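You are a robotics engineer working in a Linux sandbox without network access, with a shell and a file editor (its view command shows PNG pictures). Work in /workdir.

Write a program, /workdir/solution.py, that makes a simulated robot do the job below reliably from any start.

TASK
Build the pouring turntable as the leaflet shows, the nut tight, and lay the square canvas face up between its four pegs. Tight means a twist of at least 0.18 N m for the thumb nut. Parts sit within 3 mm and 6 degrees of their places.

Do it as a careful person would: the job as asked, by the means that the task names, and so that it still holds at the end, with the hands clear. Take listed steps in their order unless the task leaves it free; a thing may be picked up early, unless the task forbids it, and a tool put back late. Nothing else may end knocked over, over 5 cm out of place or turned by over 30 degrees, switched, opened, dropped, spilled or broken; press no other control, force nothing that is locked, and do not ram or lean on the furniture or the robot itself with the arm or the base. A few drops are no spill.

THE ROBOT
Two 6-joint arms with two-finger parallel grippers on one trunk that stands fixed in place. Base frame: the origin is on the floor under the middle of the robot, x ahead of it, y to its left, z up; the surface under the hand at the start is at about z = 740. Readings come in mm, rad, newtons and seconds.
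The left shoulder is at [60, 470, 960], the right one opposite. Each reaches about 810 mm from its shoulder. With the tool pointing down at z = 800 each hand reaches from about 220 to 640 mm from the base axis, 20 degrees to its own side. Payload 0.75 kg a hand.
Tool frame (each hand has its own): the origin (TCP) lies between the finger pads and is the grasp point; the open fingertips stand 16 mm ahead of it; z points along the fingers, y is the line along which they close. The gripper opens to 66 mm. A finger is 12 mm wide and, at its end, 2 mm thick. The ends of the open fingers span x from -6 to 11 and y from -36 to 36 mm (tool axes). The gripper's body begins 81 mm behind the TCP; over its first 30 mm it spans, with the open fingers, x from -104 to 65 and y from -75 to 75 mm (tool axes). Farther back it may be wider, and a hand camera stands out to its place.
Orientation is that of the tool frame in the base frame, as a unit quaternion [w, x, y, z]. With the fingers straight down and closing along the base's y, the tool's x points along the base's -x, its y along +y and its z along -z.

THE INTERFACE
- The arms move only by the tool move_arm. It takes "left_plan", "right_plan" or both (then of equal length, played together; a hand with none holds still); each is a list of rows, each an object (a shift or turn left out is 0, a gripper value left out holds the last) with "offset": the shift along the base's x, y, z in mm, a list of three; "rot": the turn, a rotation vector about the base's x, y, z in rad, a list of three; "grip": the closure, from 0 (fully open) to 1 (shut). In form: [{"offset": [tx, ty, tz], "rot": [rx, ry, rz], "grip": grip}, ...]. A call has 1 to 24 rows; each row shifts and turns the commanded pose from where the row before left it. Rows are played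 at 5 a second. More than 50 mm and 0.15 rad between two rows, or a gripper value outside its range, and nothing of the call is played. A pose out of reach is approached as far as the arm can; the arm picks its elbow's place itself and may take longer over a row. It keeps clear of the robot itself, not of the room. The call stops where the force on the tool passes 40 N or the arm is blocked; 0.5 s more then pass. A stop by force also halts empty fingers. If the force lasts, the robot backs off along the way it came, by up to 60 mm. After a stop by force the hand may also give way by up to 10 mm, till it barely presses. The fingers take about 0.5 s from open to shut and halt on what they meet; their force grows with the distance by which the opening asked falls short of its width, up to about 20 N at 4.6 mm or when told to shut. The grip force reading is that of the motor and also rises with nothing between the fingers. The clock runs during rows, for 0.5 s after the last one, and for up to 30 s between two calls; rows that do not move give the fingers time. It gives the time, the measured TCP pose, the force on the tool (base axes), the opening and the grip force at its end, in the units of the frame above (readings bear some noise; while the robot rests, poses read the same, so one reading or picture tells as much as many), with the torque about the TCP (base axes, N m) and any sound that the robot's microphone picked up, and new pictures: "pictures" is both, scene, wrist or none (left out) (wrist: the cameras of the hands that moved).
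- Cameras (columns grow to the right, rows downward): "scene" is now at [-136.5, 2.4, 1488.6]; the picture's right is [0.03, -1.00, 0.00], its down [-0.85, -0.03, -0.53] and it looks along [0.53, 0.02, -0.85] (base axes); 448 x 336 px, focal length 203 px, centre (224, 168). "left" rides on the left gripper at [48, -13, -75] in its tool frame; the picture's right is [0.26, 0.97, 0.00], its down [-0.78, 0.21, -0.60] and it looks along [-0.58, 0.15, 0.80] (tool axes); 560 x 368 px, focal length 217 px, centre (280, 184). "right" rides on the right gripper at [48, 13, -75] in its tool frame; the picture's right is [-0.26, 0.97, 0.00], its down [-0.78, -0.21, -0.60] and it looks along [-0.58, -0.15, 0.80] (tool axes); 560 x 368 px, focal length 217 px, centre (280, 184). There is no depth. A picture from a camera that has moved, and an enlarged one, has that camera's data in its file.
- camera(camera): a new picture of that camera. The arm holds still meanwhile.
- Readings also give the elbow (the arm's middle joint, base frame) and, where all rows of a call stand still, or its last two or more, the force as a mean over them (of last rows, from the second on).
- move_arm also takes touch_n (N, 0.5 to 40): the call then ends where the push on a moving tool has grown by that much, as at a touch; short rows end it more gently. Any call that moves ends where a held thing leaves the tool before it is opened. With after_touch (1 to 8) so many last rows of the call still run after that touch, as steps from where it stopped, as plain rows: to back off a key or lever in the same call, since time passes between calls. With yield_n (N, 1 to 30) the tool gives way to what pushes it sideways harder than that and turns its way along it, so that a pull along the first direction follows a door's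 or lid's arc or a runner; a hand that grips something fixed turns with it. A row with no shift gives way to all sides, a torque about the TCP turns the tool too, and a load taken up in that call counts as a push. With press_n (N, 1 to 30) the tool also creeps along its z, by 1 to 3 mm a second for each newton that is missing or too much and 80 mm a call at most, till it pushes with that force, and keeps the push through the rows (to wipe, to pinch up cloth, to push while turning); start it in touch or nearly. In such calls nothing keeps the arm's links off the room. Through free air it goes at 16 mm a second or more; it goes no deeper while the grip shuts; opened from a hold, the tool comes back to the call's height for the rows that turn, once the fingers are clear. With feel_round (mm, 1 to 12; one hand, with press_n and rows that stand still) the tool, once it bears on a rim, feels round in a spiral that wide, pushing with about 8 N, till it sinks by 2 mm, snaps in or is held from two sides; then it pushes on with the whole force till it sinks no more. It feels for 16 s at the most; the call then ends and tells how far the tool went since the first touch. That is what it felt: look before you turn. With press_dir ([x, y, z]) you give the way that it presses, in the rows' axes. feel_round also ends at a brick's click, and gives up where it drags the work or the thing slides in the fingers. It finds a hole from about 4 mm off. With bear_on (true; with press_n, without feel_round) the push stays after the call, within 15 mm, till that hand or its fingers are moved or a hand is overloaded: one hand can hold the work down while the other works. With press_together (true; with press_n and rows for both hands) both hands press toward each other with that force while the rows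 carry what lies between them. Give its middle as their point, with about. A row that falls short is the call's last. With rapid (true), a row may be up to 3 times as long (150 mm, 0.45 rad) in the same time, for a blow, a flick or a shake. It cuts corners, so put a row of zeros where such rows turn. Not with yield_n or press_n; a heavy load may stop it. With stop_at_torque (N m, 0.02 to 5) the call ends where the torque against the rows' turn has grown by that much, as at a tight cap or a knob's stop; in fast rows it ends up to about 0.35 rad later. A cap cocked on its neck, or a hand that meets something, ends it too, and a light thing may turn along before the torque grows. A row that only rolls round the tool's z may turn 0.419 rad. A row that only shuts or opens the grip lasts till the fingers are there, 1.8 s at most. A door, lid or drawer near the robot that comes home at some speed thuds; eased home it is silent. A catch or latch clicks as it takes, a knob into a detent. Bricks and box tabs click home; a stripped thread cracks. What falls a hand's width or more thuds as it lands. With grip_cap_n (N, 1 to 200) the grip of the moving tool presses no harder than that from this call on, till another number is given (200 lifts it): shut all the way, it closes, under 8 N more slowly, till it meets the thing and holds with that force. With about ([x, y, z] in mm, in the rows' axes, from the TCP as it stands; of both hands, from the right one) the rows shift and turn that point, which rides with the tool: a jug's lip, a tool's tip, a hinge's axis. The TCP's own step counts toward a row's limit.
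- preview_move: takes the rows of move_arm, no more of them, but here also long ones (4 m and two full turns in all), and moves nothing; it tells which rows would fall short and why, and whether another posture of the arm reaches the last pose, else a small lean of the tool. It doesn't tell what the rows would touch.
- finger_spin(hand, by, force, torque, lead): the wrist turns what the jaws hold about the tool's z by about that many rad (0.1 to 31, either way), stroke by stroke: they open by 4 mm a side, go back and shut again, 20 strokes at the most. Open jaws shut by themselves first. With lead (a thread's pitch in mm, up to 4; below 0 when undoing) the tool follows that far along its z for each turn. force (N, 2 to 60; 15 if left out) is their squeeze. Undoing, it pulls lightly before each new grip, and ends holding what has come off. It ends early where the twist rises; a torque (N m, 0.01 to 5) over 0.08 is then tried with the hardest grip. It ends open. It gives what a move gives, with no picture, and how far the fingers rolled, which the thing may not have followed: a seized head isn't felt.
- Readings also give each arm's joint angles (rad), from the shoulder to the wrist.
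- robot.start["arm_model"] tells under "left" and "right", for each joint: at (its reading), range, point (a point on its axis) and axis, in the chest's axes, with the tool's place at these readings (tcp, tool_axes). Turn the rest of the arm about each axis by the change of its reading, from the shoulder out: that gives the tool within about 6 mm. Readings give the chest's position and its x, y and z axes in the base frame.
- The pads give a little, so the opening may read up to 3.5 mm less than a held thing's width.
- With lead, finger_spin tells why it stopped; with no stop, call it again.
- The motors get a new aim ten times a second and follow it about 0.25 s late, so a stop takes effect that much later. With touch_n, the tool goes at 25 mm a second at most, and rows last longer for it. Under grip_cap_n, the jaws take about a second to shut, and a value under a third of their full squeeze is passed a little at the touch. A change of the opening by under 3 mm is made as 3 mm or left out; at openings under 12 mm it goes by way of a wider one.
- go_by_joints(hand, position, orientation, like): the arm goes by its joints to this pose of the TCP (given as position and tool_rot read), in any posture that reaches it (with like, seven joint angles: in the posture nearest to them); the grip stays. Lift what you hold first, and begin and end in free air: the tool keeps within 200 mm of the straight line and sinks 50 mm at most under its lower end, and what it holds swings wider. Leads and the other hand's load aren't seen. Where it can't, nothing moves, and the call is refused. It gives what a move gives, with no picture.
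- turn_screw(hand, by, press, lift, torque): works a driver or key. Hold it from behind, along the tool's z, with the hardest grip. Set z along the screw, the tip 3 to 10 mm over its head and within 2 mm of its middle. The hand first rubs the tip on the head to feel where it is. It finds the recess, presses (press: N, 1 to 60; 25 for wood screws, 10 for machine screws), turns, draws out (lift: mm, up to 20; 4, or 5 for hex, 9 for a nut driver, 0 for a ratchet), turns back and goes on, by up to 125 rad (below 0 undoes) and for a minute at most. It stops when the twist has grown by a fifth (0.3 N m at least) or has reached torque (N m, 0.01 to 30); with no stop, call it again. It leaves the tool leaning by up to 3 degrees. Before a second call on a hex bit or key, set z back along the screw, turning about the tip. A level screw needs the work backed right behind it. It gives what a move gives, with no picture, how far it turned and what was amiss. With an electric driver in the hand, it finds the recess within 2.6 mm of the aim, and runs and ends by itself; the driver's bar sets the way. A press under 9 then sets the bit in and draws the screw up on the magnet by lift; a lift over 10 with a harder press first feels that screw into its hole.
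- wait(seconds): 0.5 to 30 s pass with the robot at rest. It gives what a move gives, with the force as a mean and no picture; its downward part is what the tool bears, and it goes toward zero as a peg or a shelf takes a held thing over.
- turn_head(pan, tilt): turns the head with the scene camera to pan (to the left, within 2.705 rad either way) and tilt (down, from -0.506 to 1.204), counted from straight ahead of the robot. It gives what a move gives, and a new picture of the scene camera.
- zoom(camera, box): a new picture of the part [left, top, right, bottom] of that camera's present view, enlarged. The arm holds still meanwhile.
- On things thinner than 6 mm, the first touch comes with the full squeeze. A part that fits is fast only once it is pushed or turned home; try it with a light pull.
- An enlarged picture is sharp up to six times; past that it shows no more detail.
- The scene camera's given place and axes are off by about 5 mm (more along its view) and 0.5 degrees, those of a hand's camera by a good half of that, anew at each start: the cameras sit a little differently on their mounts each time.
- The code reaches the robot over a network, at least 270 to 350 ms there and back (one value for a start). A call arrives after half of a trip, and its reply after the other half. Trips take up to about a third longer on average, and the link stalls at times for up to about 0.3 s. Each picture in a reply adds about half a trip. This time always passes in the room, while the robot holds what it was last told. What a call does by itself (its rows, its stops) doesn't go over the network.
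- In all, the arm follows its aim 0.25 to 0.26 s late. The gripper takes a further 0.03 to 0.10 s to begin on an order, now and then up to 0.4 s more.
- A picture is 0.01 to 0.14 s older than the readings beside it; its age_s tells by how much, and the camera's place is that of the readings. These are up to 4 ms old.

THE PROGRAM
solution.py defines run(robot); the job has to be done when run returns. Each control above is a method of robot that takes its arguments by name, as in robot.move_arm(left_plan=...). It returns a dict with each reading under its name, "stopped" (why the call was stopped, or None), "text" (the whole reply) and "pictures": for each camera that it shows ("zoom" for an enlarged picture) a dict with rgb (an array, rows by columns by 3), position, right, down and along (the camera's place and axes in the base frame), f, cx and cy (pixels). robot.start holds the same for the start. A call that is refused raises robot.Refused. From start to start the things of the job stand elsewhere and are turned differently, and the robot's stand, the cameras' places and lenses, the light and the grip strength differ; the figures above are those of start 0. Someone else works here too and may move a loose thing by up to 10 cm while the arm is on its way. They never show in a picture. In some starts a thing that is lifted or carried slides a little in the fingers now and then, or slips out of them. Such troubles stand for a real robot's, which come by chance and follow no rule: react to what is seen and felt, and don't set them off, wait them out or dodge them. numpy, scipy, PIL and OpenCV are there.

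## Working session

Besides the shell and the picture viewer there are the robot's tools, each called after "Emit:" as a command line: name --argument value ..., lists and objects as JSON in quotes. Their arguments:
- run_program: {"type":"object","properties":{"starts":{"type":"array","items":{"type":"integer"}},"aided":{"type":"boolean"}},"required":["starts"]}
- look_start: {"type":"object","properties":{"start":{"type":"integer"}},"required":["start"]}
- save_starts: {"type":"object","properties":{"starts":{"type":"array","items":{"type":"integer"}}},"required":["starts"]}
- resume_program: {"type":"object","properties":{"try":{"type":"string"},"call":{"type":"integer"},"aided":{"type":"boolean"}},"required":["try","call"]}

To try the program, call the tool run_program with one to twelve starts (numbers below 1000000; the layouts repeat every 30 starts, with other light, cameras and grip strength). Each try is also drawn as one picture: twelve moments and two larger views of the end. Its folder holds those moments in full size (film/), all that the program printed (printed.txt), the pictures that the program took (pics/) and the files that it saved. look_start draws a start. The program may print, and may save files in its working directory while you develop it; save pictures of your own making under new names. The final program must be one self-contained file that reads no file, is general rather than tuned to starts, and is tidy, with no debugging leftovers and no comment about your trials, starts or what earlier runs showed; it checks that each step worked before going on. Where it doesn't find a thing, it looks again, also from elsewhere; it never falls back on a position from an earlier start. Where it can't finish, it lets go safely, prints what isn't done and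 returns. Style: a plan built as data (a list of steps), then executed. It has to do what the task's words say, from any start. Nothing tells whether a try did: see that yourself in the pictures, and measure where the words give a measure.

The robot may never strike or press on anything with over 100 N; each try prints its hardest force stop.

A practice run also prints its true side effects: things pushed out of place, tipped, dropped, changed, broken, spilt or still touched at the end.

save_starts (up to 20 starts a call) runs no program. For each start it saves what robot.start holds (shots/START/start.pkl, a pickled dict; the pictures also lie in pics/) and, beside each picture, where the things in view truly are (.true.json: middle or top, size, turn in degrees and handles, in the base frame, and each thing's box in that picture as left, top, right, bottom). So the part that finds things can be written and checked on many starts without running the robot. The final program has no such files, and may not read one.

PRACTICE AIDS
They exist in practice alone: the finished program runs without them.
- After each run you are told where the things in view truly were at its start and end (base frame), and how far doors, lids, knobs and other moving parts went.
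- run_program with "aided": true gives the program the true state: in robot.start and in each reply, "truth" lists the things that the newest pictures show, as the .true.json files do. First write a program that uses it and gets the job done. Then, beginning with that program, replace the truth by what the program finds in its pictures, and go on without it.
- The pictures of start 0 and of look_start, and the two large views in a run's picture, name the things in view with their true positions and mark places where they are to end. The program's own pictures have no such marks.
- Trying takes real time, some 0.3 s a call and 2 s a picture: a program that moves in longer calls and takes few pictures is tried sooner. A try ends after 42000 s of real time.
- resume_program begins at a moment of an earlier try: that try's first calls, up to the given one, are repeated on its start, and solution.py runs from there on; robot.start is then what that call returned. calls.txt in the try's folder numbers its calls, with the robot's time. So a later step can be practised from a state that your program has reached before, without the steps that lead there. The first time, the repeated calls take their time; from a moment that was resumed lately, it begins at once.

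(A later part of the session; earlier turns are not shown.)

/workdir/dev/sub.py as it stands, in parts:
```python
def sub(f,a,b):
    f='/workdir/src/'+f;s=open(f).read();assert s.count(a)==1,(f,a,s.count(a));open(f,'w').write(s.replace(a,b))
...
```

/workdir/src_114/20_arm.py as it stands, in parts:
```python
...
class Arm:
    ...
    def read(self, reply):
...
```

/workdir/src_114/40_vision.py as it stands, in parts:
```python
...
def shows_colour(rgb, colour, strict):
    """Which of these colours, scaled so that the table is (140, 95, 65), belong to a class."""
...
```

View /workdir/pics/end114.png

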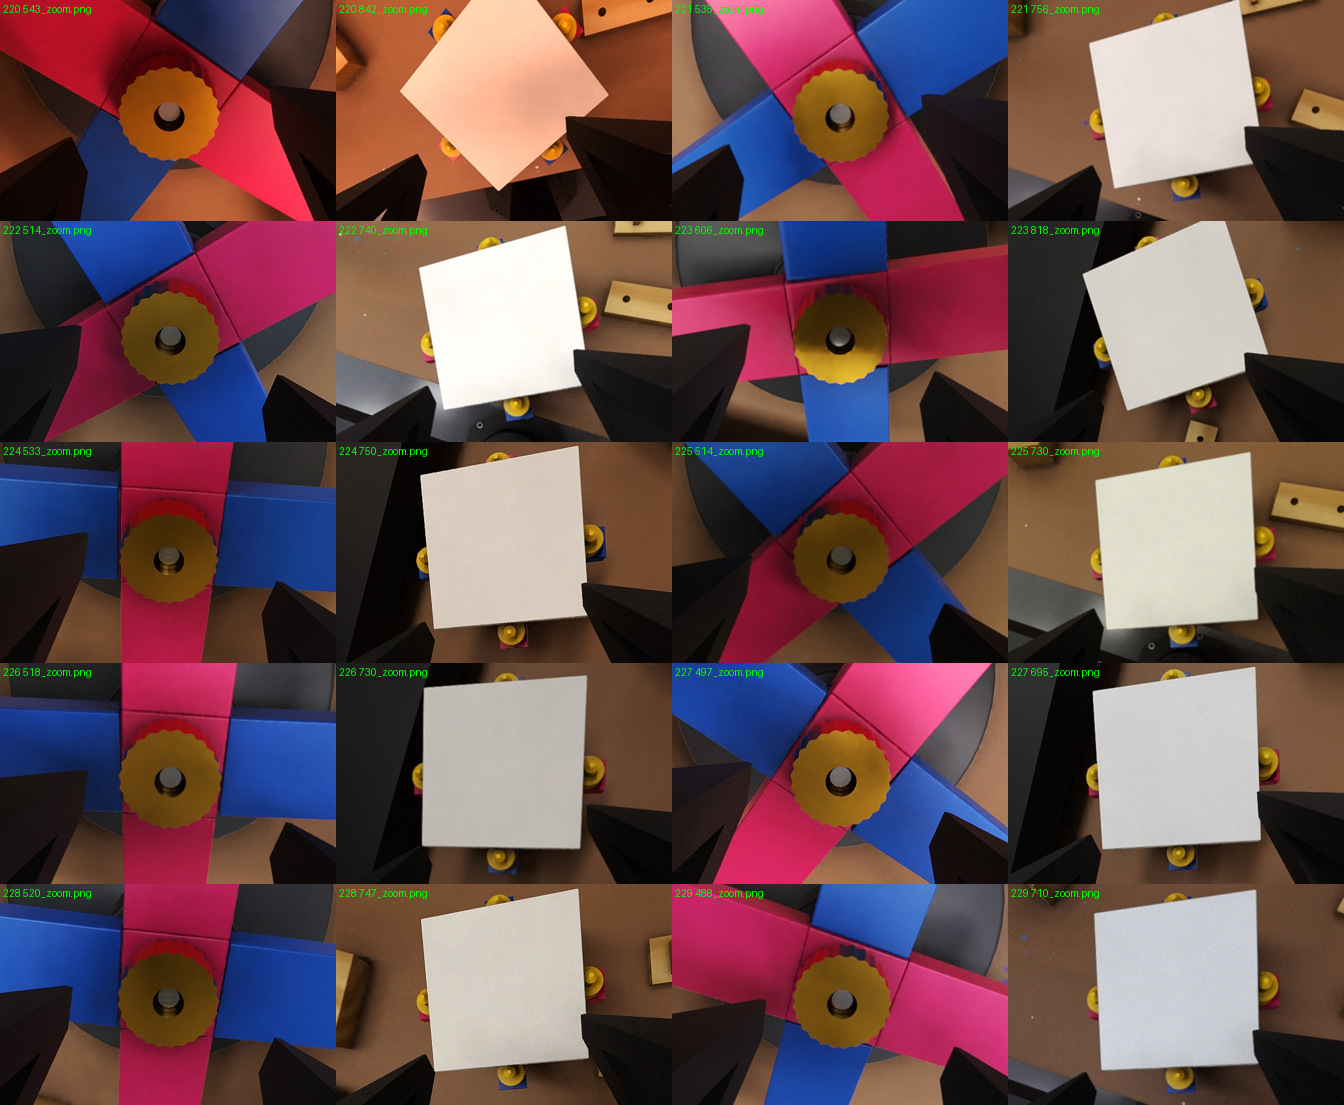

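View /workdir/runs/114_start220/film.png

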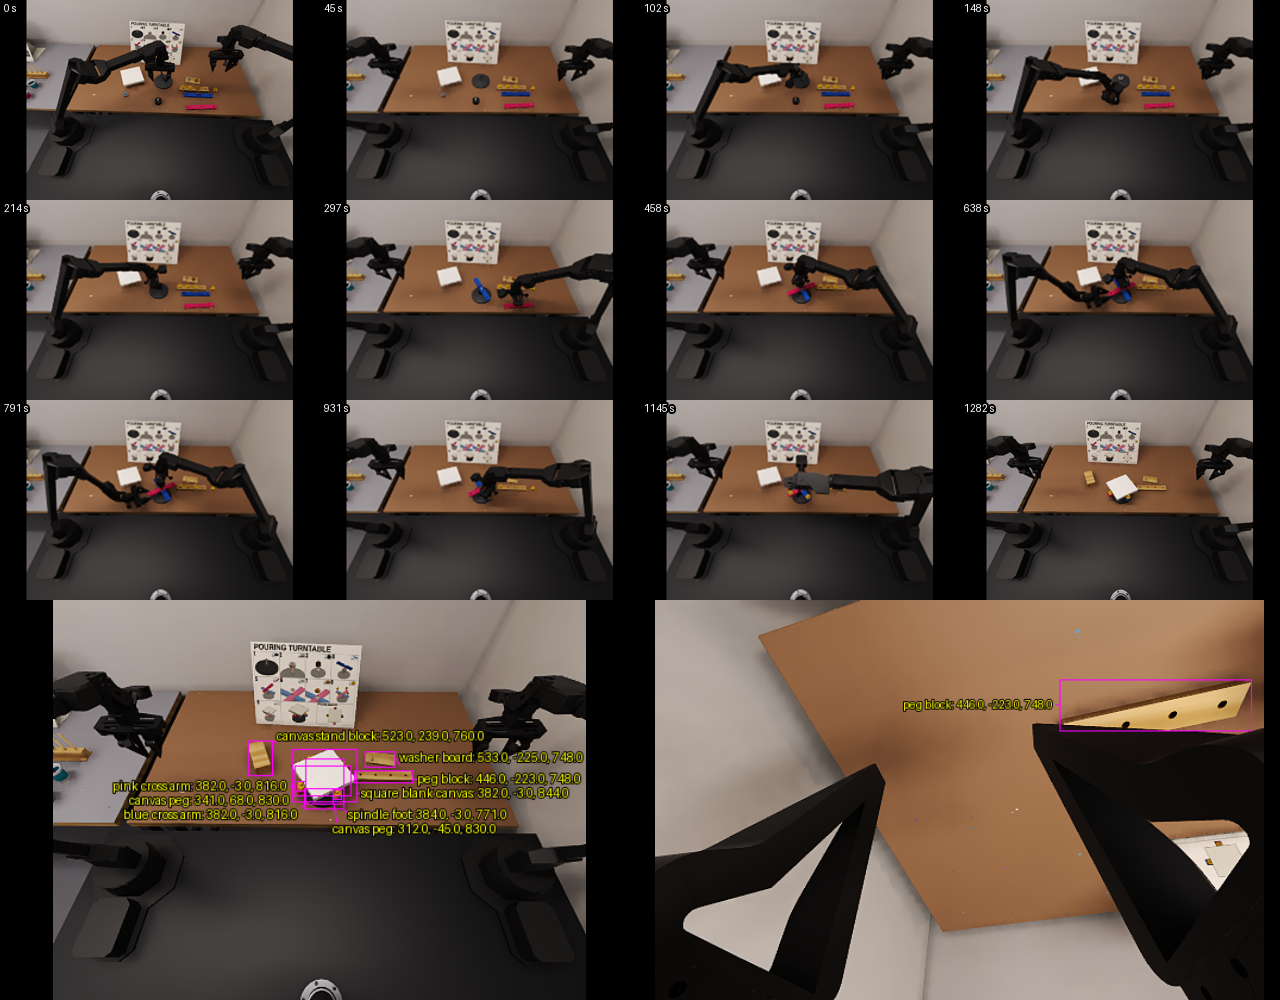

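```bash
cd /workdir/runs/114_start220/pics && ls | grep png | sort -n | tail -50 | tr '\n' ' '; python3 /workdir/dev/mont.py /workdir/pics/m220.png 4 0.6 $(ls | grep png | sort -n | tail -40 | head -24); grep -n "def shows_colour" -B22 -A32 /workdir/src/40_vision.py; grep -n "def colours" -A14 /workdir/src/40_vision.py
```

```text
690_right.png 691_right.png 692_zoom.png 695_right.png 699_right.png 707_right.png 712_left.png 717_left.png 732_zoom.png 735_zoom.png 749_left.png 758_left.png 759_zoom.png 764_zoom.png 767_left.png 770_left.png 776_zoom.png 777_left.png 779_zoom.png 780_left.png 784_zoom.png 785_right.png 786_left.png 787_zoom.png 788_right.png 795_scene.png 796_zoom.png 797_zoom.png 798_zoom.png 801_zoom.png 803_zoom.png 804_right.png 812_scene.png 813_zoom.png 814_zoom.png 815_zoom.png 818_zoom.png 820_zoom.png 821_left.png 823_zoom.png 824_left.png 826_zoom.png 827_left.png 828_zoom.png 829_left.png 831_zoom.png 832_left.png 835_zoom.png 841_right.png 842_zoom.png 1-# ---------------------------------------------------------------- pictures
2-
3-def camera_pose(picture):
4-    u, _, v = np.linalg.svd(np.array([picture["right"], picture["down"], picture["along"]], float).T)
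5-    return pose(u @ v, picture["position"])
6-
7-
8-METALS = ("grey", "brass")     # they mirror, so their colour may fail
9-
10-
11:def shows_colour(rgb, colour, strict):
12-    """Which of these colours, scaled so that the table is (140, 95, 65), belong to a class."""
13-    r, g, b = np.moveaxis(np.log(np.maximum(rgb, 2)), -1, 0)
14-    red, warm, light = r - g, g - b, np.log(np.maximum(rgb.mean(-1), 2) / 100)
15-    wide = 0.17 if strict else 0.23
16-    neutral, golden = (np.abs(red - 0.05) < wide) & (np.abs(warm) < wide), warm - red > 0.45
17-    bright = light - 2.5 * (red - 0.35)
18-    return {"dark": lambda: (neutral | (light < -1)) & (light < (-0.25 if strict else 0.5)),
19-            "grey": lambda: neutral & (light > (-0.3 if strict else -1.0)),
20-            "white": lambda: neutral & (light > (0.3 if strict else 0.0)),
21-            "blue": lambda: red + warm < -0.4,
22-            "pink": lambda: red - warm > 0.5,
23-            "yellow": lambda: golden & (warm > np.where(bright > 0, 0.95, 2.05)) if strict else golden,
24-            "brass": lambda: golden & (bright < 0.1) if strict else warm - red > 0.2,
25-            "metal": lambda: shows_colour(rgb, "grey", strict) | golden & (warm > 0.9),
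26-            "table": lambda: (np.abs(red - 0.39) < wide) & (np.abs(warm - 0.38) < wide) & (light > -0.35),
27-            "wood": lambda: (warm - red > (0.12 if strict else 0.06)) & (red > 0.1)}[colour]()
28-
29-
30-class View:
31-    """A picture together with the frame of the camera that took it."""
32-
33-    def __init__(self, picture, camera):
34-        self.camera, self.rgb = camera, np.asarray(picture["rgb"], np.float32)
35-        self.focal, self.centre = picture["f"], np.array([picture["cx"], picture["cy"]]) - 0.5
36-        self.size = np.array(self.rgb.shape[1::-1])
37-        self.smooth = cv2.GaussianBlur(self.rgb, (0, 0), 0.8)
38-        self.cache, self.gains = {}, np.ones(3)
39-
40-    def project(self, points):
41-        """Pixels of points that are given in the camera's frame."""
42-        return self.centre + self.focal * points[:, :2] / np.maximum(points[:, 2:], 1.0)
43-
51:    def colours(self, points):
52-        """The colours at points of the base frame, which must be in the picture."""
53-        x, y = np.rint(self.project(apply(inverse(self.camera.pose), points))).astype(int).T
54-        return self.smooth[y, x] * self.gains
55-
56-    def yellow_spots(self, near):
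57-        """The middles of the yellow patches of a peg's size on the table round this pose."""
58-        x, y = np.mgrid[-150:150, -150:150] + near[:2, 3, None, None]
59-        points = np.c_[x.ravel(), y.ravel(), np.full(x.size, TABLE + 14)]
60-        yellow = self.shows(apply(inverse(self.camera.pose), points))
61-        yellow[yellow] = shows_colour(self.colours(points[yellow]), "yellow", True)
62-        _, _, stats, middles = cv2.connectedComponentsWithStats(yellow.reshape(x.shape).astype(np.uint8))
63-        return [middle[::-1] + (x[0, 0], y[0, 0]) for middle, area in zip(middles, stats[:, 4]) if 250 < area < 2500]
64-
65-    def patch_ends(self, colour):
```

View /workdir/pics/m220.png

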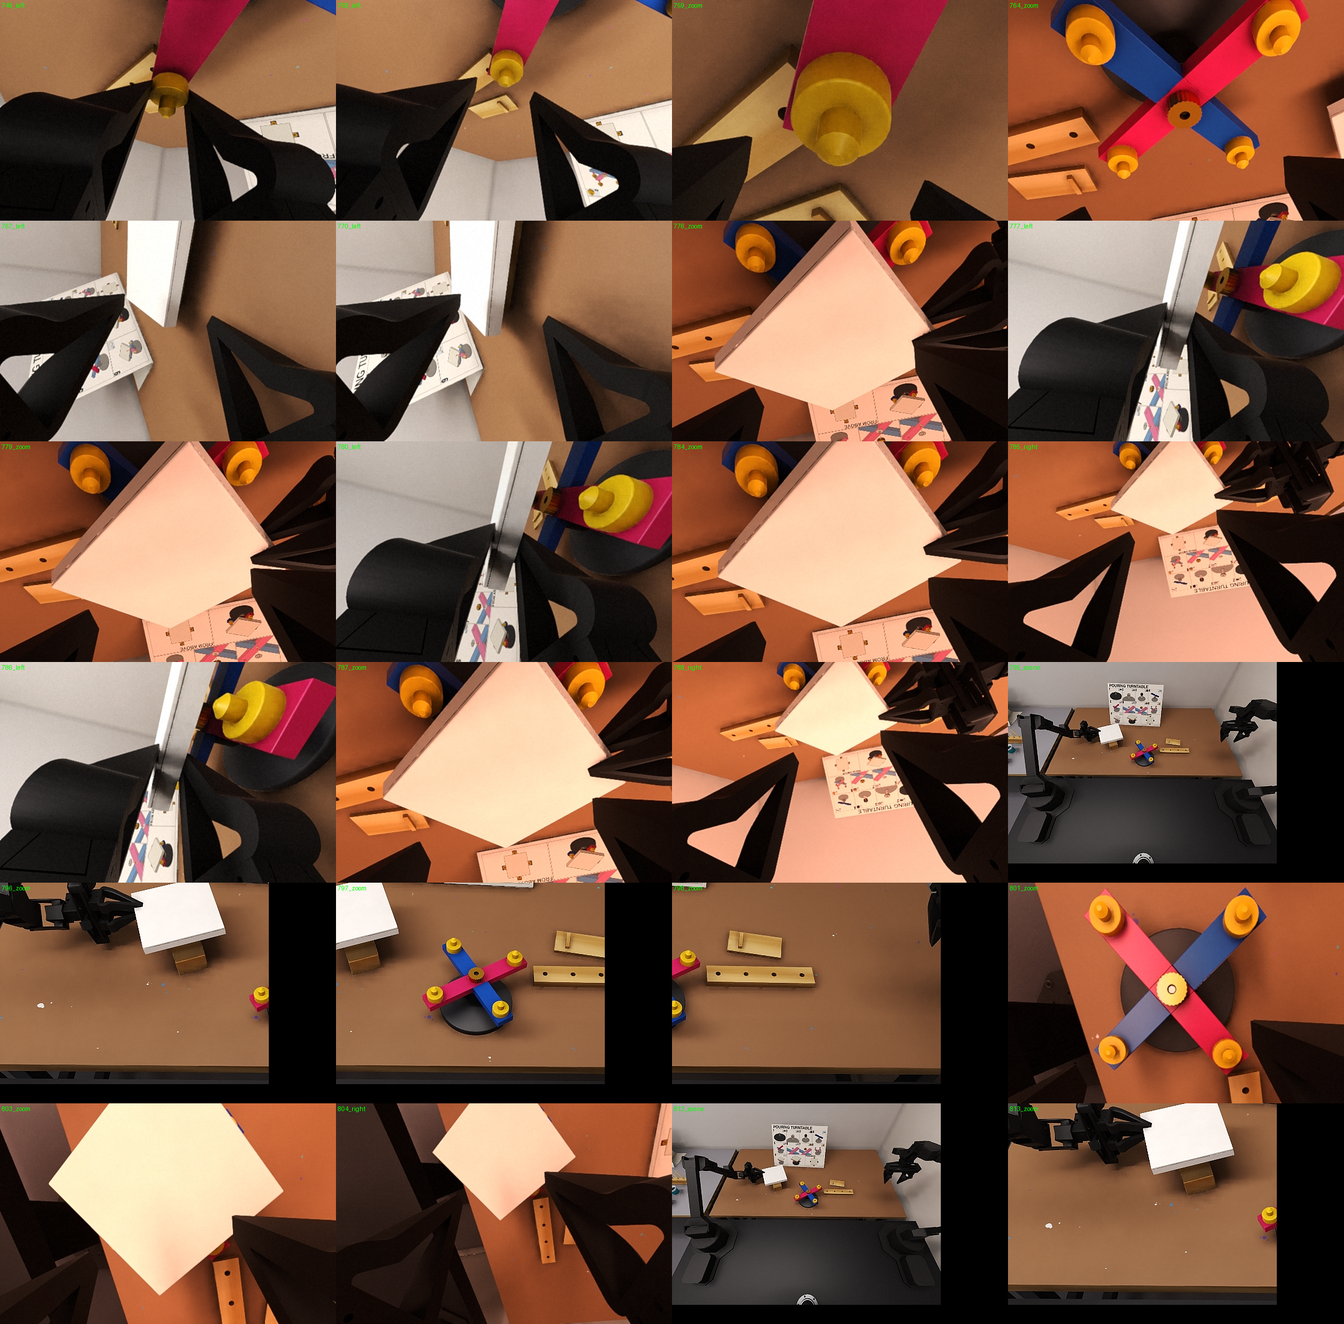

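```bash
cd /workdir && python3 - <<'E'
import numpy as np, final_114 as S
from PIL import Image
P='runs/114_start220/pics/'
for f,table,canvas in (('779_zoom',(150,330,330-300,60),None),):
    pass
def box(im,x,y,r=12): return im[y-r:y+r,x-r:x+r].reshape(-1,3)
for f,t,c in (('776_zoom',(50,70),(260,170)),('779_zoom',(50,70),(260,170)),('784_zoom',(50,70),(260,170)),('787_zoom',(50,70),(260,170)),('788_right',(100,60),(255,90)),('803_zoom',(400,60),(270,130)),('804_right',(440,80),(280,80)),('842_zoom',(60,260),(280,110))):
    im=np.asarray(Image.open(P+f+'.png').convert('RGB'),float)
    g=np.array([140,95,65])/np.median(box(im,*t),0);raw=box(im,*c,25);bal=raw*g
    fix=np.where(raw>250,bal.max(-1,keepdims=True),bal)
    print(f,'raw',np.median(raw,0),'gains',g.round(2),'white now %.2f'%S.shows_colour(bal,'white',False).mean(),'with clipping allowed for %.2f'%S.shows_colour(fix,'white',False).mean())
E
grep -n "gains" src/*.py; sed -n 62,110p src/40_vision.py
```

```text
776_zoom raw [255. 200. 165.] gains [0.99 1.44 1.86] white now 1.00 with clipping allowed for 1.00
779_zoom raw [255. 204. 168.] gains [0.94 1.38 1.81] white now 1.00 with clipping allowed for 1.00
784_zoom raw [255. 209. 172.] gains [0.93 1.34 1.76] white now 0.85 with clipping allowed for 1.00
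787_zoom raw [255. 219. 180.] gains [0.88 1.27 1.62] white now 0.00 with clipping allowed for 1.00
788_right raw [255. 237. 195.] gains [0.66 0.86 1.08] white now 0.00 with clipping allowed for 1.00
803_zoom raw [255. 240. 198.] gains [0.55 0.4  0.34] white now 0.00 with clipping allowed for 0.00
804_right raw [255. 218. 180.] gains [0.81 1.14 1.48] white now 0.16 with clipping allowed for 1.00
842_zoom raw [255. 193. 159.] gains [0.73 0.95 1.12] white now 1.00 with clipping allowed for 1.00
src/10_geometry.py:124:    """A pose of the tool, drawn back on the level against the way that it points."""
src/40_vision.py:38:        self.cache, self.gains = {}, np.ones(3)
src/40_vision.py:54:        return self.smooth[y, x] * self.gains
src/40_vision.py:67:        patches = cv2.morphologyEx(shows_colour(self.smooth * self.gains, colour, True).astype(np.uint8),
src/50_world.py:149:        """How the thing moves against another frame, in its own axes, with each entry of the filter."""
src/50_world.py:352:        """Sets a picture's colour gains by the bare table; False if too little of it is seen."""
src/50_world.py:362:        view.gains = np.ones(3)
src/50_world.py:363:        view.gains = np.array([140, 95, 65]) / np.maximum(np.median(view.colours(points), 0), 5)
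src/60_hand.py:14:        self.robot, self.name, self.gains = robot, name, np.ones(3)
src/60_hand.py:36:            self.gains = view.gains
src/60_hand.py:37:        view.gains = self.gains
src/60_hand.py:196:        """Goes to a pose against a drag, leading by as much as that takes."""
src/70_bench.py:362:                self.robot.wait(seconds=8)      # till the peg has come to rest against them
        _, _, stats, middles = cv2.connectedComponentsWithStats(yellow.reshape(x.shape).astype(np.uint8))
        return [middle[::-1] + (x[0, 0], y[0, 0]) for middle, area in zip(middles, stats[:, 4]) if 250 < area < 2500]

    def patch_ends(self, colour):
        """The rays, in the base frame, to both ends of the largest patch of a colour; none if it is small."""
        patches = cv2.morphologyEx(shows_colour(self.smooth * self.gains, colour, True).astype(np.uint8),
                                   cv2.MORPH_OPEN, np.ones((5, 5)))
        _, labels, stats, _ = cv2.connectedComponentsWithStats(patches)
        pixels = np.argwhere(labels == 1 + np.r_[stats[1:, 4], 0].argmax())[:, ::-1]
        if len(pixels) < 0.02 * self.focal ** 2:
            return []
        along = pixels @ np.linalg.eigh(np.cov(pixels.T))[1][:, 1]
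        ends = [pixels[np.abs(along - end) < 0.06 * np.ptp(along)].mean(0) for end in (along.min(), along.max())]
        return [self.camera.pose[:3, :3] @ np.r_[(end - self.centre) / self.focal, 1] for end in ends]

    def table_front(self):
        """How far ahead the table begins."""
        x, y = np.mgrid[190:320:2, -400:401:50]
        bare = shows_colour(self.colours(np.c_[x.ravel(), y.ravel(), np.full(x.size, TABLE)]), "table", False)
        return x[(bare.reshape(x.shape).mean(1) > 0.4).argmax(), 0]

    def slopes(self, blur):
        if blur not in self.cache:
            image = cv2.GaussianBlur(self.rgb, (0, 0), blur) * blur / 8
            gx, gy = cv2.Sobel(image, -1, 1, 0), cv2.Sobel(image, -1, 0, 1)
            self.cache[blur] = np.dstack([(gx * gx).sum(2), (gx * gy).sum(2), (gy * gy).sum(2)])
        return self.cache[blur]

    def edge_support(self, pixels, normals, blur):
        """How well each set of pixels lies on edges that run across the normals."""
        x, y = np.moveaxis(np.clip(np.rint(pixels), 0, self.size - 1).astype(int), -1, 0)
        g = self.slopes(blur)[y, x]
        across = (g * np.c_[normals[:, 0] ** 2, 2 * normals.prod(1), normals[:, 1] ** 2]).sum(-1)
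        along = g[..., 0] + g[..., 2] - across
        strength = np.maximum(np.sqrt(np.abs(across)) - np.sqrt(np.abs(along)), 0)
        return (strength / (strength + 6)).mean(-1)

    def nearest_edges(self, pixels, normals, spread):
        """The distance along each normal to the likeliest edge, and its weight."""
        steps = np.arange(-int(3 * spread + 3), int(3 * spread + 3) + 0.1, 0.5)
        tangents = np.c_[normals[:, 1], -normals[:, 0]]
        profile = 0
        for aside in (-1.5, 0, 1.5):
            at = ((pixels + aside * tangents)[:, None] + steps[:, None] * normals[:, None]).astype(np.float32)
            profile = profile + cv2.remap(self.smooth, at[..., 0], at[..., 1], cv2.INTER_LINEAR,
                                          borderMode=cv2.BORDER_REPLICATE) / 3
        slope = np.linalg.norm(profile[:, 2:] - profile[:, :-2], axis=2)
        a, b, c = slope[:, :-2], slope[:, 1:-1], slope[:, 2:]
        peak = (b >= a) & (b > c) & (b > 2)
```

```bash
cd /workdir && cat dev/disc.py | head -50; ls runs/*/disc_*.meta | wc -l
```

```text
"""disc.py glob... : the present discover() on dumped searches"""
import sys,pickle,glob,time,os
from multiprocessing import Pool
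from PIL import Image
sys.path.insert(0,'/workdir');import solution as S
from solution import *
S.OVERLAY=False;S.DUMP=()
class R: start=None;log=[0];pics=0
def load(file):
    B=S.ckpt_load(R,file);b=B.bench;meta=pickle.load(open(file[:-4]+'.meta','rb'));d=os.path.dirname(file)
    pics=sorted((f for f in glob.glob(d+'/pics/*.png') if '/000_' not in f),key=lambda f:int(f.split('/')[-1].split('_')[0]))
    S.REC=R;R.truth=meta['truth'];views=[]
    for pic,cam,f,c,g in meta['views']:
        v=View(dict(rgb=np.array(Image.open(pics[pic-1]).convert('RGB')),f=f,cx=c[0]+.5,cy=c[1]+.5),{'scene':b.scene,'left':b.left.camera,'right':b.right.camera}[cam]);v.gains=g;views.append(v)
    return b,views,list(b.stock)[int(file[:-4].split('_')[-1])],meta
def one(file):
    b,views,thing,meta=load(file);S.LOG.clear();t=time.time()
    b.discover(views,thing,meta['former'])
    merit=next((l.strip() for l in S.LOG if 'merit' in l),'')
    return f"{file[5:-4]} {views[0].camera.name[0]} {time.time()-t:.0f}s {merit} {'D' if thing.known and b.doubted.get(thing) else ''} {S.LOG[-1][10:][:int(os.environ.get('W',60))]} | {S.tr(thing.name) if thing.name!='peg' else ''}"
if __name__=='__main__':
    files=sorted(f for g in sys.argv[1:] for f in glob.glob(g))
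    with Pool(os.cpu_count()) as p:
        for l in p.imap(one,files): print(l,flush=True)
514
```

```bash
cd /workdir && ls runs/*/disc_*.pkl | awk 'NR%5==0' > /tmp/some.txt && bash dev/build.sh "OVERLAY=False" && timeout 270 python3 dev/disc.py $(cat /tmp/some.txt) | sed -E 's/ [0-9]+s / /' > /tmp/before.txt; python3 - <<'E'
exec(open('/workdir/dev/sub.py').read())
sub('40_vision.py','''        return self.smooth[y, x] * self.gains
''','''        read = self.smooth[y, x]
        balanced = read * self.gains
        return np.where(read > 250, balanced.max(-1, keepdims=True), balanced)      # a clipped channel reads too low
''')
E
bash dev/build.sh "OVERLAY=False" && timeout 270 python3 dev/disc.py $(cat /tmp/some.txt) | sed -E 's/ [0-9]+s / /' > /tmp/after.txt; wc -l /tmp/some.txt /tmp/before.txt /tmp/after.txt; diff /tmp/before.txt /tmp/after.txt; grep -n "colours(" src/*.py
```

```text
  102 /tmp/some.txt
   98 /tmp/before.txt
   93 /tmp/after.txt
  293 total
80c80
< 094_start20/disc_0055_8 l merit 0.71 tilt 90   bearing [386. 151. 758.] (1.7,-0.2,1.8) (0, 2):0.71 (0, 0): | bearing:[390, 151, 756] y-88 t90
---
> 094_start20/disc_0055_8 l merit 0.71 tilt 90   bearing [386. 151. 758.] (1.7,-0.0,1.8) (0, 2):0.71 | bearing:[390, 151, 756] y-88 t90
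94,98d93
< 094_start24/disc_0103_7 l merit 0.8 tilt 0   hub [408. 162. 740.] (5.4,0.5,0.4) (0, 0):0.80 (0, 2):0.20! | hub:[403, 162, 765] y-61 t0
< 094_start24/disc_0253_3 r merit 0.74 tilt 0   blue arm [ 401. -269.  740.] (3.8,-1.8,0.1) (0, 0):0.74 (0, | blue arm:[397, -267, 747] y95 t0
< 094_start24/disc_0433_13 r merit 0.8 tilt 0   nut [ 577. -151.  748.] (3.5,-3.0,0.7) (8, 0):0.80 (8, 2):0 | nut:[574, -148, 753] y-78 t0
< 094_start25/disc_0103_7 l merit 0.74 tilt 0   hub [562. 112. 740.] (3.7,4.1,0.3) (0, 0):0.74 (0, 2):0.11! | hub:[558, 108, 765] y-137 t0
< 094_start25/disc_0297_4 s merit 0.47 tilt 0 D  pink arm [ 333. -223.  740.] (6.8,-2.7,-8.1) (0, 0):0.47 | pink arm:[326, -220, 755] y-65 t90
src/40_vision.py:51:    def colours(self, points):
src/40_vision.py:63:        yellow[yellow] = shows_colour(self.colours(points[yellow]), "yellow", True)
src/40_vision.py:82:        bare = shows_colour(self.colours(np.c_[x.ravel(), y.ravel(), np.full(x.size, TABLE)]), "table", False)
src/50_world.py:319:        return shows_colour(view.colours(points[seen]), colour, False).mean() > 0.4
src/50_world.py:334:                change = np.log((view.colours(inside[plain]) + 2) / (view.colours(beyond[plain]) + 2))
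src/50_world.py:363:        view.gains = np.array([140, 95, 65]) / np.maximum(np.median(view.colours(points), 0), 5)
src/50_world.py:385:        hit[valid] = shows_colour(view.colours(points[valid]), shape.colour, True)
```

```bash
cd /workdir && grep -n "clipped" src/40_vision.py && python3 dev/final.py && python3 dev/lint.py; python3 -c "import solution" && cp solution.py final_115.py && rm -rf src_115 && cp -r src src_115; grep -nE "dlog|LOG|HYPO|open\(|pickle|truth|OVERLAY" solution.py; diff final_114.py solution.py; md5sum solution.py
```

```text
56:        return np.where(read > 250, balanced.max(-1, keepdims=True), balanced)      # a clipped channel reads too low
undefined set()
unused {'run'}
unused attrs set()
sample 280 {'eye'}
sample 294 {'eye'}
note 1103 {'given'}
571c571,573
<         return self.smooth[y, x] * self.gains
---
>         read = self.smooth[y, x]
>         balanced = read * self.gains
>         return np.where(read > 250, balanced.max(-1, keepdims=True), balanced)      # a clipped channel reads too low
048456e415e189e9642044385903fcd9  solution.py
```

Emit:
run_program --starts '[230,231,232,233,234,235,236,237,238,239]' --aided false

```text
start 230: the program ran to its end; ended at 1015 s after 685 calls; force stops 0; side effects: none; picture: runs/115_start230/film.png
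truly, at the start (base frame, mm): spindle foot middle [426.0, 43.0, 771.0], turned 96.0 degrees; thrust bearing middle [316.0, 211.0, 745.0], turned -129.0 degrees; turntable hub middle [577.0, 56.0, 765.0], turned -91.0 degrees; blue cross arm middle [477.0, -347.0, 747.0], turned -175.0 degrees; pink cross arm middle [323.0, -181.0, 747.0], turned -97.0 degrees; canvas peg middle [407.0, -80.0, 763.0], turned -87.0 degrees; canvas peg middle [411.0, -135.0, 763.0], turned -87.0 degrees; canvas peg middle [414.0, -190.0, 763.0], turned -87.0 degrees; canvas peg middle [417.0, -245.0, 763.0], turned -87.0 degrees; square blank canvas middle [508.0, 270.0, 788.0], turned -117.0 degrees; thumb nut middle [560.0, -191.0, 751.0], turned 17.0 degrees; peg block middle [412.0, -162.0, 748.0], turned -87.0 degrees; washer board middle [586.0, -158.0, 748.0], turned -76.0 degrees; canvas stand block middle [508.0, 270.0, 760.0], turned -117.0 degrees
truly, at the end (base frame, mm): spindle foot middle [316.0, 32.0, 771.0], turned 96.0 degrees; thrust bearing middle [316.0, 32.0, 775.0], turned -23.0 degrees; turntable hub middle [316.0, 32.0, 806.0], turned 69.0 degrees; blue cross arm middle [316.0, 33.0, 816.0], turned 26.0 degrees; pink cross arm middle [316.0, 33.0, 816.0], turned 116.0 degrees; steel washer middle [316.0, 32.0, 824.0], turned -27.0 degrees; canvas peg middle [390.0, 68.0, 830.0], turned -135.0 degrees; canvas peg middle [280.0, 106.0, 830.0], turned -2.0 degrees; canvas peg middle [352.0, -41.0, 830.0], turned -60.0 degrees; canvas peg middle [242.0, -3.0, 830.0], turned -90.0 degrees; square blank canvas middle [316.0, 33.0, 844.0], turned -154.0 degrees; thumb nut middle [316.0, 32.0, 830.0], turned 171.0 degrees; canvas stand block middle [508.0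, 269.0, 760.0], turned -117.0 degrees; peg block middle [408.0, -167.0, 748.0], turned -87.0 degrees
The nut is tight at 0.25 N m.
The turntable is built and the canvas lies on it.

start 231: the program ran to its end; ended at 1223 s after 760 calls; force stops 0; side effects: none; picture: runs/115_start231/film.png
truly, at the start (base frame, mm): spindle foot middle [524.0, 15.0, 771.0], turned 161.0 degrees; thrust bearing middle [340.0, 268.0, 745.0], turned 180.0 degrees; turntable hub middle [322.0, 142.0, 765.0], turned 73.0 degrees; blue cross arm middle [399.0, -148.0, 747.0], turned 92.0 degrees; pink cross arm middle [332.0, -302.0, 747.0], turned -91.0 degrees; canvas peg middle [459.0, -137.0, 763.0], turned -89.0 degrees; canvas peg middle [461.0, -192.0, 763.0], turned -89.0 degrees; canvas peg middle [462.0, -247.0, 763.0], turned -89.0 degrees; canvas peg middle [390.0, -336.0, 759.0], turned -73.0 degrees; square blank canvas middle [555.0, 254.0, 788.0], turned -101.0 degrees; peg block middle [461.0, -219.0, 748.0], turned -89.0 degrees; canvas stand block middle [555.0, 254.0, 760.0], turned -101.0 degrees; washer board middle [578.0, -194.0, 748.0], turned -73.0 degrees
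truly, at the end (base frame, mm): spindle foot middle [324.0, 51.0, 771.0], turned 164.0 degrees; thrust bearing middle [324.0, 51.0, 775.0], turned -19.0 degrees; turntable hub middle [324.0, 51.0, 806.0], turned -57.0 degrees; blue cross arm middle [325.0, 52.0, 816.0], turned -155.0 degrees; pink cross arm middle [325.0, 52.0, 816.0], turned 115.0 degrees; steel washer middle [324.0, 51.0, 824.0], turned -61.0 degrees; canvas peg middle [359.0, -23.0, 830.0], turned -20.0 degrees; canvas peg middle [250.0, 17.0, 830.0], turned -49.0 degrees; canvas peg middle [291.0, 126.0, 830.0], turned -172.0 degrees; canvas peg middle [399.0, 86.0, 830.0], turned -120.0 degrees; square blank canvas middle [324.0, 52.0, 844.0], turned -156.0 degrees; thumb nut middle [324.0, 51.0, 830.0], turned 10.0 degrees; peg block middle [458.0, -221.0, 748.0], turned -88.0 degrees; canvas stand block middle [558.0, 251.0, 760.0], turned -100.0 degrees; washer board middle [578.0, -194.0, 748.0], turned -73.0 degrees
The nut is tight at 0.27 N m.
The turntable is built and the canvas lies on it.

start 232: the program ran to its end; ended at 1067 s after 678 calls; force stops 0; side effects: none; picture: runs/115_start232/film.png
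truly, at the start (base frame, mm): spindle foot middle [383.0, 101.0, 771.0], turned -19.0 degrees; turntable hub middle [228.0, 263.0, 765.0], turned -86.0 degrees; blue cross arm middle [276.0, -190.0, 747.0], turned -94.0 degrees; steel washer middle [503.0, -145.0, 757.0], turned -93.0 degrees; canvas peg middle [338.0, -110.0, 763.0], turned -81.0 degrees; canvas peg middle [346.0, -164.0, 763.0], turned -81.0 degrees; canvas peg middle [354.0, -218.0, 763.0], turned -81.0 degrees; canvas peg middle [310.0, -343.0, 759.0], turned 98.0 degrees; square blank canvas middle [374.0, 328.0, 788.0], turned -84.0 degrees; thumb nut middle [501.0, -200.0, 753.0], turned -93.0 degrees; washer board middle [502.0, -175.0, 748.0], turned -93.0 degrees; peg block middle [350.0, -191.0, 748.0], turned -81.0 degrees; canvas stand block middle [374.0, 328.0, 760.0], turned -84.0 degrees; leaflet middle [666.0, -25.0, 873.0], turned -88.0 degrees
truly, at the end (base frame, mm): spindle foot middle [290.0, 38.0, 771.0], turned -21.0 degrees; turntable hub middle [290.0, 38.0, 806.0], turned -18.0 degrees; blue cross arm middle [291.0, 38.0, 816.0], turned 18.0 degrees; pink cross arm middle [291.0, 38.0, 816.0], turned 109.0 degrees; canvas peg middle [263.0, 115.0, 830.0], turned -118.0 degrees; canvas peg middle [213.0, 13.0, 830.0], turned -108.0 degrees; canvas peg middle [318.0, -39.0, 831.0], turned -60.0 degrees; canvas peg middle [368.0, 63.0, 830.0], turned 11.0 degrees; square blank canvas middle [290.0, 39.0, 844.0], turned -72.0 degrees; canvas stand block middle [374.0, 328.0, 760.0], turned -84.0 degrees; peg block middle [347.0, -194.0, 748.0], turned -81.0 degrees; washer board middle [499.0, -170.0, 748.0], turned -92.0 degrees
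The nut is tight at 0.25 N m.
The turntable is built and the canvas lies on it.

start 233: the program ran to its end; ended at 1075 s after 707 calls; force stops 0; side effects: none; picture: runs/115_start233/film.png
truly, at the start (base frame, mm): spindle foot middle [452.0, 27.0, 771.0], turned -171.0 degrees; turntable hub middle [590.0, 167.0, 765.0], turned -40.0 degrees; blue cross arm middle [371.0, -200.0, 747.0], turned -90.0 degrees; pink cross arm middle [294.0, -153.0, 747.0], turned -95.0 degrees; canvas peg middle [433.0, -127.0, 763.0], turned -87.0 degrees; canvas peg middle [436.0, -182.0, 763.0], turned -87.0 degrees; canvas peg middle [439.0, -237.0, 763.0], turned -87.0 degrees; canvas peg middle [473.0, -379.0, 759.0], turned -57.0 degrees; square blank canvas middle [445.0, 304.0, 788.0], turned -88.0 degrees; peg block middle [438.0, -209.0, 748.0], turned -87.0 degrees; canvas stand block middle [445.0, 304.0, 760.0], turned -88.0 degrees; washer board middle [583.0, -195.0, 748.0], turned -102.0 degrees; leaflet middle [767.0, 104.0, 873.0], turned -86.0 degrees
truly, at the end (base frame, mm): spindle foot middle [327.0, 34.0, 771.0], turned -168.0 degrees; turntable hub middle [326.0, 34.0, 806.0], turned 135.0 degrees; blue cross arm middle [327.0, 34.0, 816.0], turned 19.0 degrees; pink cross arm middle [327.0, 34.0, 816.0], turned 108.0 degrees; canvas peg middle [302.0, 111.0, 830.0], turned -81.0 degrees; canvas peg middle [250.0, 7.0, 830.0], turned -98.0 degrees; canvas peg middle [352.0, -44.0, 830.0], turned -8.0 degrees; canvas peg middle [404.0, 60.0, 830.0], turned -82.0 degrees; square blank canvas middle [327.0, 34.0, 844.0], turned -71.0 degrees; canvas stand block middle [445.0, 306.0, 760.0], turned -89.0 degrees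; peg block middle [435.0, -211.0, 748.0], turned -87.0 degrees; washer board middle [583.0, -195.0, 748.0], turned -102.0 degrees
The nut is tight at 0.33 N m.
The turntable is built and the canvas lies on it.

start 234: the program ran to its end; ended at 1305 s after 831 calls; force stops 0; side effects: none; picture: runs/115_start234/film.png
truly, at the start (base frame, mm): spindle foot middle [451.0, 28.0, 771.0], turned 83.0 degrees; thrust bearing middle [503.0, 203.0, 745.0], turned -45.0 degrees; turntable hub middle [403.0, 162.0, 765.0], turned -62.0 degrees; blue cross arm middle [388.0, -266.0, 747.0], turned 95.0 degrees; pink cross arm middle [308.0, -211.0, 747.0], turned -87.0 degrees; steel washer middle [558.0, -96.0, 757.0], turned -78.0 degrees; canvas peg middle [456.0, -130.0, 763.0], turned -90.0 degrees; canvas peg middle [457.0, -185.0, 763.0], turned -90.0 degrees; canvas peg middle [457.0, -240.0, 763.0], turned -90.0 degrees; canvas peg middle [457.0, -295.0, 763.0], turned -90.0 degrees; square blank canvas middle [483.0, 330.0, 788.0], turned -98.0 degrees; thumb nut middle [569.0, -149.0, 753.0], turned -78.0 degrees; peg block middle [457.0, -212.0, 748.0], turned -90.0 degrees; washer board middle [564.0, -125.0, 748.0], turned -78.0 degrees; canvas stand block middle [483.0, 330.0, 760.0], turned -98.0 degrees; leaflet middle [780.0, -22.0, 873.0], turned -102.0 degrees
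truly, at the end (base frame, mm): spindle foot middle [355.0, -2.0, 771.0], turned 84.0 degrees; thrust bearing middle [355.0, -3.0, 775.0], turned 174.0 degrees; turntable hub middle [355.0, -2.0, 806.0], turned 34.0 degrees; blue cross arm middle [355.0, -2.0, 816.0], turned 25.0 degrees; pink cross arm middle [355.0, -2.0, 816.0], turned -64.0 degrees; steel washer middle [355.0, -3.0, 824.0], turned -88.0 degrees; canvas peg middle [429.0, 33.0, 830.0], turned -123.0 degrees; canvas peg middle [281.0, -36.0, 830.0], turned -96.0 degrees; canvas peg middle [391.0, -75.0, 830.0], turned -2.0 degrees; canvas peg middle [319.0, 72.0, 830.0], turned -179.0 degrees; square blank canvas middle [355.0, -1.0, 844.0], turned -155.0 degrees; thumb nut middle [355.0, -2.0, 830.0], turned 105.0 degrees; canvas stand block middle [483.0, 330.0, 760.0], turned -98.0 degrees; peg block middle [452.0, -215.0, 748.0], turned -89.0 degrees
Trying to put the hub on the spindle: the hub is not where it should be.
Trying to put the pink arm across it: the right hand was stopped: stopped in row 5 (right hand): the held thing left the tool; the commanded pose is now the measured one.
The nut is tight at 0.25 N m.
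The turntable is built and the canvas lies on it.

start 235: the program ran to its end; ended at 1140 s after 701 calls; force stops 0; side effects: none; picture: runs/115_start235/film.png
truly, at the start (base frame, mm): spindle foot middle [424.0, 84.0, 771.0], turned -96.0 degrees; thrust bearing middle [389.0, 331.0, 745.0], turned -4.0 degrees; turntable hub middle [558.0, 108.0, 765.0], turned -137.0 degrees; blue cross arm middle [393.0, -167.0, 747.0], turned -87.0 degrees; pink cross arm middle [319.0, -224.0, 747.0], turned -79.0 degrees; canvas peg middle [467.0, -122.0, 763.0], turned -94.0 degrees; canvas peg middle [463.0, -177.0, 763.0], turned -94.0 degrees; canvas peg middle [458.0, -232.0, 763.0], turned -94.0 degrees; canvas peg middle [338.0, -368.0, 759.0], turned 146.0 degrees; square blank canvas middle [533.0, 281.0, 788.0], turned -87.0 degrees; peg block middle [461.0, -205.0, 748.0], turned -94.0 degrees; canvas stand block middle [533.0, 281.0, 760.0], turned -87.0 degrees; washer board middle [573.0, -124.0, 748.0], turned -125.0 degrees
truly, at the end (base frame, mm): spindle foot middle [314.0, 24.0, 771.0], turned -97.0 degrees; thrust bearing middle [314.0, 24.0, 775.0], turned -72.0 degrees; turntable hub middle [314.0, 24.0, 806.0], turned 97.0 degrees; blue cross arm middle [315.0, 25.0, 816.0], turned 26.0 degrees; pink cross arm middle [315.0, 25.0, 816.0], turned 117.0 degrees; steel washer middle [314.0, 24.0, 824.0], turned -88.0 degrees; canvas peg middle [278.0, 97.0, 831.0], turned -54.0 degrees; canvas peg middle [352.0, -49.0, 830.0], turned -68.0 degrees; canvas peg middle [241.0, -11.0, 830.0], turned -51.0 degrees; canvas peg middle [388.0, 60.0, 830.0], turned -97.0 degrees; square blank canvas middle [315.0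, 25.0, 844.0], turned -155.0 degrees; thumb nut middle [314.0, 24.0, 830.0], turned 93.0 degrees; canvas stand block middle [533.0, 281.0, 760.0], turned -87.0 degrees; peg block middle [459.0, -208.0, 748.0], turned -94.0 degrees
The nut is tight at 0.29 N m.
The turntable is built and the canvas lies on it.

start 236: the program ran to its end; ended at 1102 s after 712 calls; force stops 0; side effects: none; picture: runs/115_start236/film.png
truly, at the start (base frame, mm): spindle foot middle [516.0, 12.0, 771.0], turned 18.0 degrees; thrust bearing middle [535.0, 170.0, 745.0], turned -112.0 degrees; turntable hub middle [333.0, 260.0, 765.0], turned -100.0 degrees; blue cross arm middle [378.0, -183.0, 747.0], turned -84.0 degrees; pink cross arm middle [307.0, -239.0, 747.0], turned -84.0 degrees; steel washer middle [545.0, -128.0, 757.0], turned -88.0 degrees; canvas peg middle [467.0, -155.0, 763.0], turned -92.0 degrees; canvas peg middle [465.0, -210.0, 763.0], turned -92.0 degrees; canvas peg middle [463.0, -265.0, 763.0], turned -92.0 degrees; canvas peg middle [451.0, -380.0, 754.0], turned 3.0 degrees; square blank canvas middle [492.0, 298.0, 788.0], turned -92.0 degrees; peg block middle [464.0, -237.0, 748.0], turned -92.0 degrees; washer board middle [547.0, -158.0, 748.0], turned -88.0 degrees; canvas stand block middle [492.0, 298.0, 760.0], turned -92.0 degrees; leaflet middle [779.0, 47.0, 873.0], turned -104.0 degrees
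truly, at the end (base frame, mm): spindle foot middle [340.0, 26.0, 771.0], turned 17.0 degrees; thrust bearing middle [340.0, 26.0, 775.0], turned 146.0 degrees; turntable hub middle [340.0, 26.0, 806.0], turned 74.0 degrees; blue cross arm middle [340.0, 27.0, 816.0], turned 20.0 degrees; pink cross arm middle [341.0, 27.0, 816.0], turned 111.0 degrees; steel washer middle [340.0, 27.0, 824.0], turned -30.0 degrees; canvas peg middle [417.0, 55.0, 830.0], turned -26.0 degrees; canvas peg middle [264.0, -2.0, 830.0], turned -102.0 degrees; canvas peg middle [311.0, 103.0, 830.0], turned 17.0 degrees; canvas peg middle [369.0, -49.0, 830.0], turned 149.0 degrees; square blank canvas middle [339.0, 27.0, 844.0], turned -159.0 degrees; thumb nut middle [340.0, 26.0, 830.0], turned 123.0 degrees; canvas stand block middle [492.0, 298.0, 760.0], turned -92.0 degrees; peg block middle [461.0, -240.0, 748.0], turned -91.0 degrees; washer board middle [548.0, -161.0, 748.0], turned -88.0 degrees
The nut is tight at 0.28 N m.
The turntable is built and the canvas lies on it.

start 237: the program ran to its end; ended at 1223 s after 739 calls; force stops 0; side effects: none; picture: runs/115_start237/film.png
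truly, at the start (base frame, mm): spindle foot middle [394.0, 56.0, 771.0], turned 126.0 degrees; thrust bearing middle [247.0, 391.0, 745.0], turned -116.0 degrees; turntable hub middle [239.0, 255.0, 765.0], turned -73.0 degrees; blue cross arm middle [280.0, -181.0, 747.0], turned -95.0 degrees; pink cross arm middle [206.0, -219.0, 747.0], turned -95.0 degrees; steel washer middle [461.0, -123.0, 757.0], turned -114.0 degrees; canvas peg middle [349.0, -102.0, 763.0], turned -87.0 degrees; canvas peg middle [352.0, -157.0, 763.0], turned -87.0 degrees; canvas peg middle [355.0, -212.0, 763.0], turned -87.0 degrees; canvas peg middle [330.0, -403.0, 759.0], turned -37.0 degrees; square blank canvas middle [389.0, 304.0, 788.0], turned -97.0 degrees; thumb nut middle [439.0, -174.0, 753.0], turned -114.0 degrees; washer board middle [449.0, -151.0, 748.0], turned -114.0 degrees; peg block middle [354.0, -184.0, 748.0], turned -87.0 degrees; leaflet middle [697.0, 70.0, 873.0], turned -77.0 degrees
truly, at the end (base frame, mm): spindle foot middle [305.0, 43.0, 771.0], turned 123.0 degrees; blue cross arm middle [306.0, 44.0, 816.0], turned 18.0 degrees; pink cross arm middle [306.0, 43.0, 816.0], turned 108.0 degrees; canvas peg middle [281.0, 121.0, 830.0], turned -129.0 degrees; canvas peg middle [228.0, 18.0, 830.0], turned -54.0 degrees; canvas peg middle [331.0, -34.0, 830.0], turned -24.0 degrees; canvas peg middle [383.0, 69.0, 830.0], turned -62.0 degrees; square blank canvas middle [305.0, 44.0, 844.0], turned -73.0 degrees; canvas stand block middle [389.0, 304.0, 760.0], turned -97.0 degrees; peg block middle [351.0, -187.0, 748.0], turned -87.0 degrees; washer board middle [444.0, -148.0, 748.0], turned -114.0 degrees
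The nut is tight at 0.30 N m.
The turntable is built and the canvas lies on it.

start 238: the program ran to its end; ended at 1114 s after 730 calls; force stops 0; side effects: none; picture: runs/115_start238/film.png
truly, at the start (base frame, mm): spindle foot middle [422.0, 89.0, 771.0], turned 52.0 degrees; thrust bearing middle [212.0, 193.0, 745.0], turned -56.0 degrees; turntable hub middle [338.0, 471.0, 765.0], turned -100.0 degrees; blue cross arm middle [277.0, -250.0, 747.0], turned 93.0 degrees; pink cross arm middle [219.0, -255.0, 747.0], turned -92.0 degrees; steel washer middle [456.0, -180.0, 757.0], turned -93.0 degrees; canvas peg middle [359.0, -117.0, 763.0], turned -92.0 degrees; canvas peg middle [357.0, -172.0, 763.0], turned -92.0 degrees; canvas peg middle [355.0, -227.0, 763.0], turned -92.0 degrees; canvas peg middle [357.0, -360.0, 759.0], turned 17.0 degrees; square blank canvas middle [385.0, 290.0, 788.0], turned -90.0 degrees; thumb nut middle [468.0, -249.0, 753.0], turned -141.0 degrees; washer board middle [454.0, -210.0, 748.0], turned -93.0 degrees; peg block middle [356.0, -199.0, 748.0], turned -92.0 degrees; leaflet middle [662.0, 4.0, 873.0], turned -83.0 degrees
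truly, at the end (base frame, mm): spindle foot middle [316.0, 35.0, 771.0], turned 49.0 degrees; turntable hub middle [316.0, 35.0, 806.0], turned -64.0 degrees; blue cross arm middle [316.0, 36.0, 816.0], turned -154.0 degrees; pink cross arm middle [316.0, 36.0, 816.0], turned 115.0 degrees; canvas peg middle [351.0, -38.0, 830.0], turned -36.0 degrees; canvas peg middle [243.0, 0.0, 830.0], turned -66.0 degrees; canvas peg middle [282.0, 110.0, 830.0], turned 7.0 degrees; canvas peg middle [390.0, 72.0, 830.0], turned 134.0 degrees; square blank canvas middle [316.0, 36.0, 844.0], turned -64.0 degrees; canvas stand block middle [385.0, 290.0, 760.0], turned -90.0 degrees; peg block middle [352.0, -202.0, 748.0], turned -91.0 degrees; washer board middle [454.0, -210.0, 748.0], turned -93.0 degrees
The nut is tight at 0.28 N m.
The turntable is built and the canvas lies on it.

start 239: the program ran to its end; ended at 1055 s after 695 calls; force stops 0; side effects: none; picture: runs/115_start239/film.png
truly, at the start (base frame, mm): spindle foot middle [424.0, 99.0, 771.0], turned -58.0 degrees; thrust bearing middle [271.0, 420.0, 745.0], turned -48.0 degrees; turntable hub middle [261.0, 108.0, 765.0], turned -89.0 degrees; blue cross arm middle [278.0, -178.0, 747.0], turned -89.0 degrees; pink cross arm middle [223.0, -178.0, 747.0], turned -95.0 degrees; steel washer middle [472.0, -140.0, 757.0], turned -114.0 degrees; canvas peg middle [356.0, -115.0, 763.0], turned -98.0 degrees; canvas peg middle [348.0, -169.0, 763.0], turned -98.0 degrees; canvas peg middle [341.0, -224.0, 763.0], turned -98.0 degrees; canvas peg middle [469.0, -267.0, 759.0], turned 145.0 degrees; square blank canvas middle [277.0, 306.0, 788.0], turned -96.0 degrees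; thumb nut middle [438.0, -184.0, 753.0], turned 100.0 degrees; peg block middle [344.0, -196.0, 748.0], turned -98.0 degrees; washer board middle [460.0, -168.0, 748.0], turned -114.0 degrees; leaflet middle [679.0, -56.0, 873.0], turned -103.0 degrees
truly, at the end (base frame, mm): spindle foot middle [298.0, 22.0, 771.0], turned -58.0 degrees; thrust bearing middle [298.0, 23.0, 775.0], turned 82.0 degrees; turntable hub middle [298.0, 22.0, 806.0], turned 170.0 degrees; blue cross arm middle [298.0, 23.0, 816.0], turned 117.0 degrees; pink cross arm middle [298.0, 23.0, 816.0], turned 27.0 degrees; steel washer middle [298.0, 22.0, 824.0], turned -72.0 degrees; canvas peg middle [225.0, -14.0, 830.0], turned -162.0 degrees; canvas peg middle [371.0, 60.0, 830.0], turned 170.0 degrees; canvas peg middle [336.0, -50.0, 830.0], turned -25.0 degrees; canvas peg middle [261.0, 96.0, 830.0], turned 127.0 degrees; square blank canvas middle [298.0, 22.0, 844.0], turned -62.0 degrees; canvas stand block middle [277.0, 306.0, 760.0], turned -96.0 degrees; peg block middle [343.0, -198.0, 748.0], turned -98.0 degrees; washer board middle [459.0, -169.0, 748.0], turned -114.0 degrees
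The nut is tight at 0.38 N m.
The turntable is built and the canvas lies on it.
```

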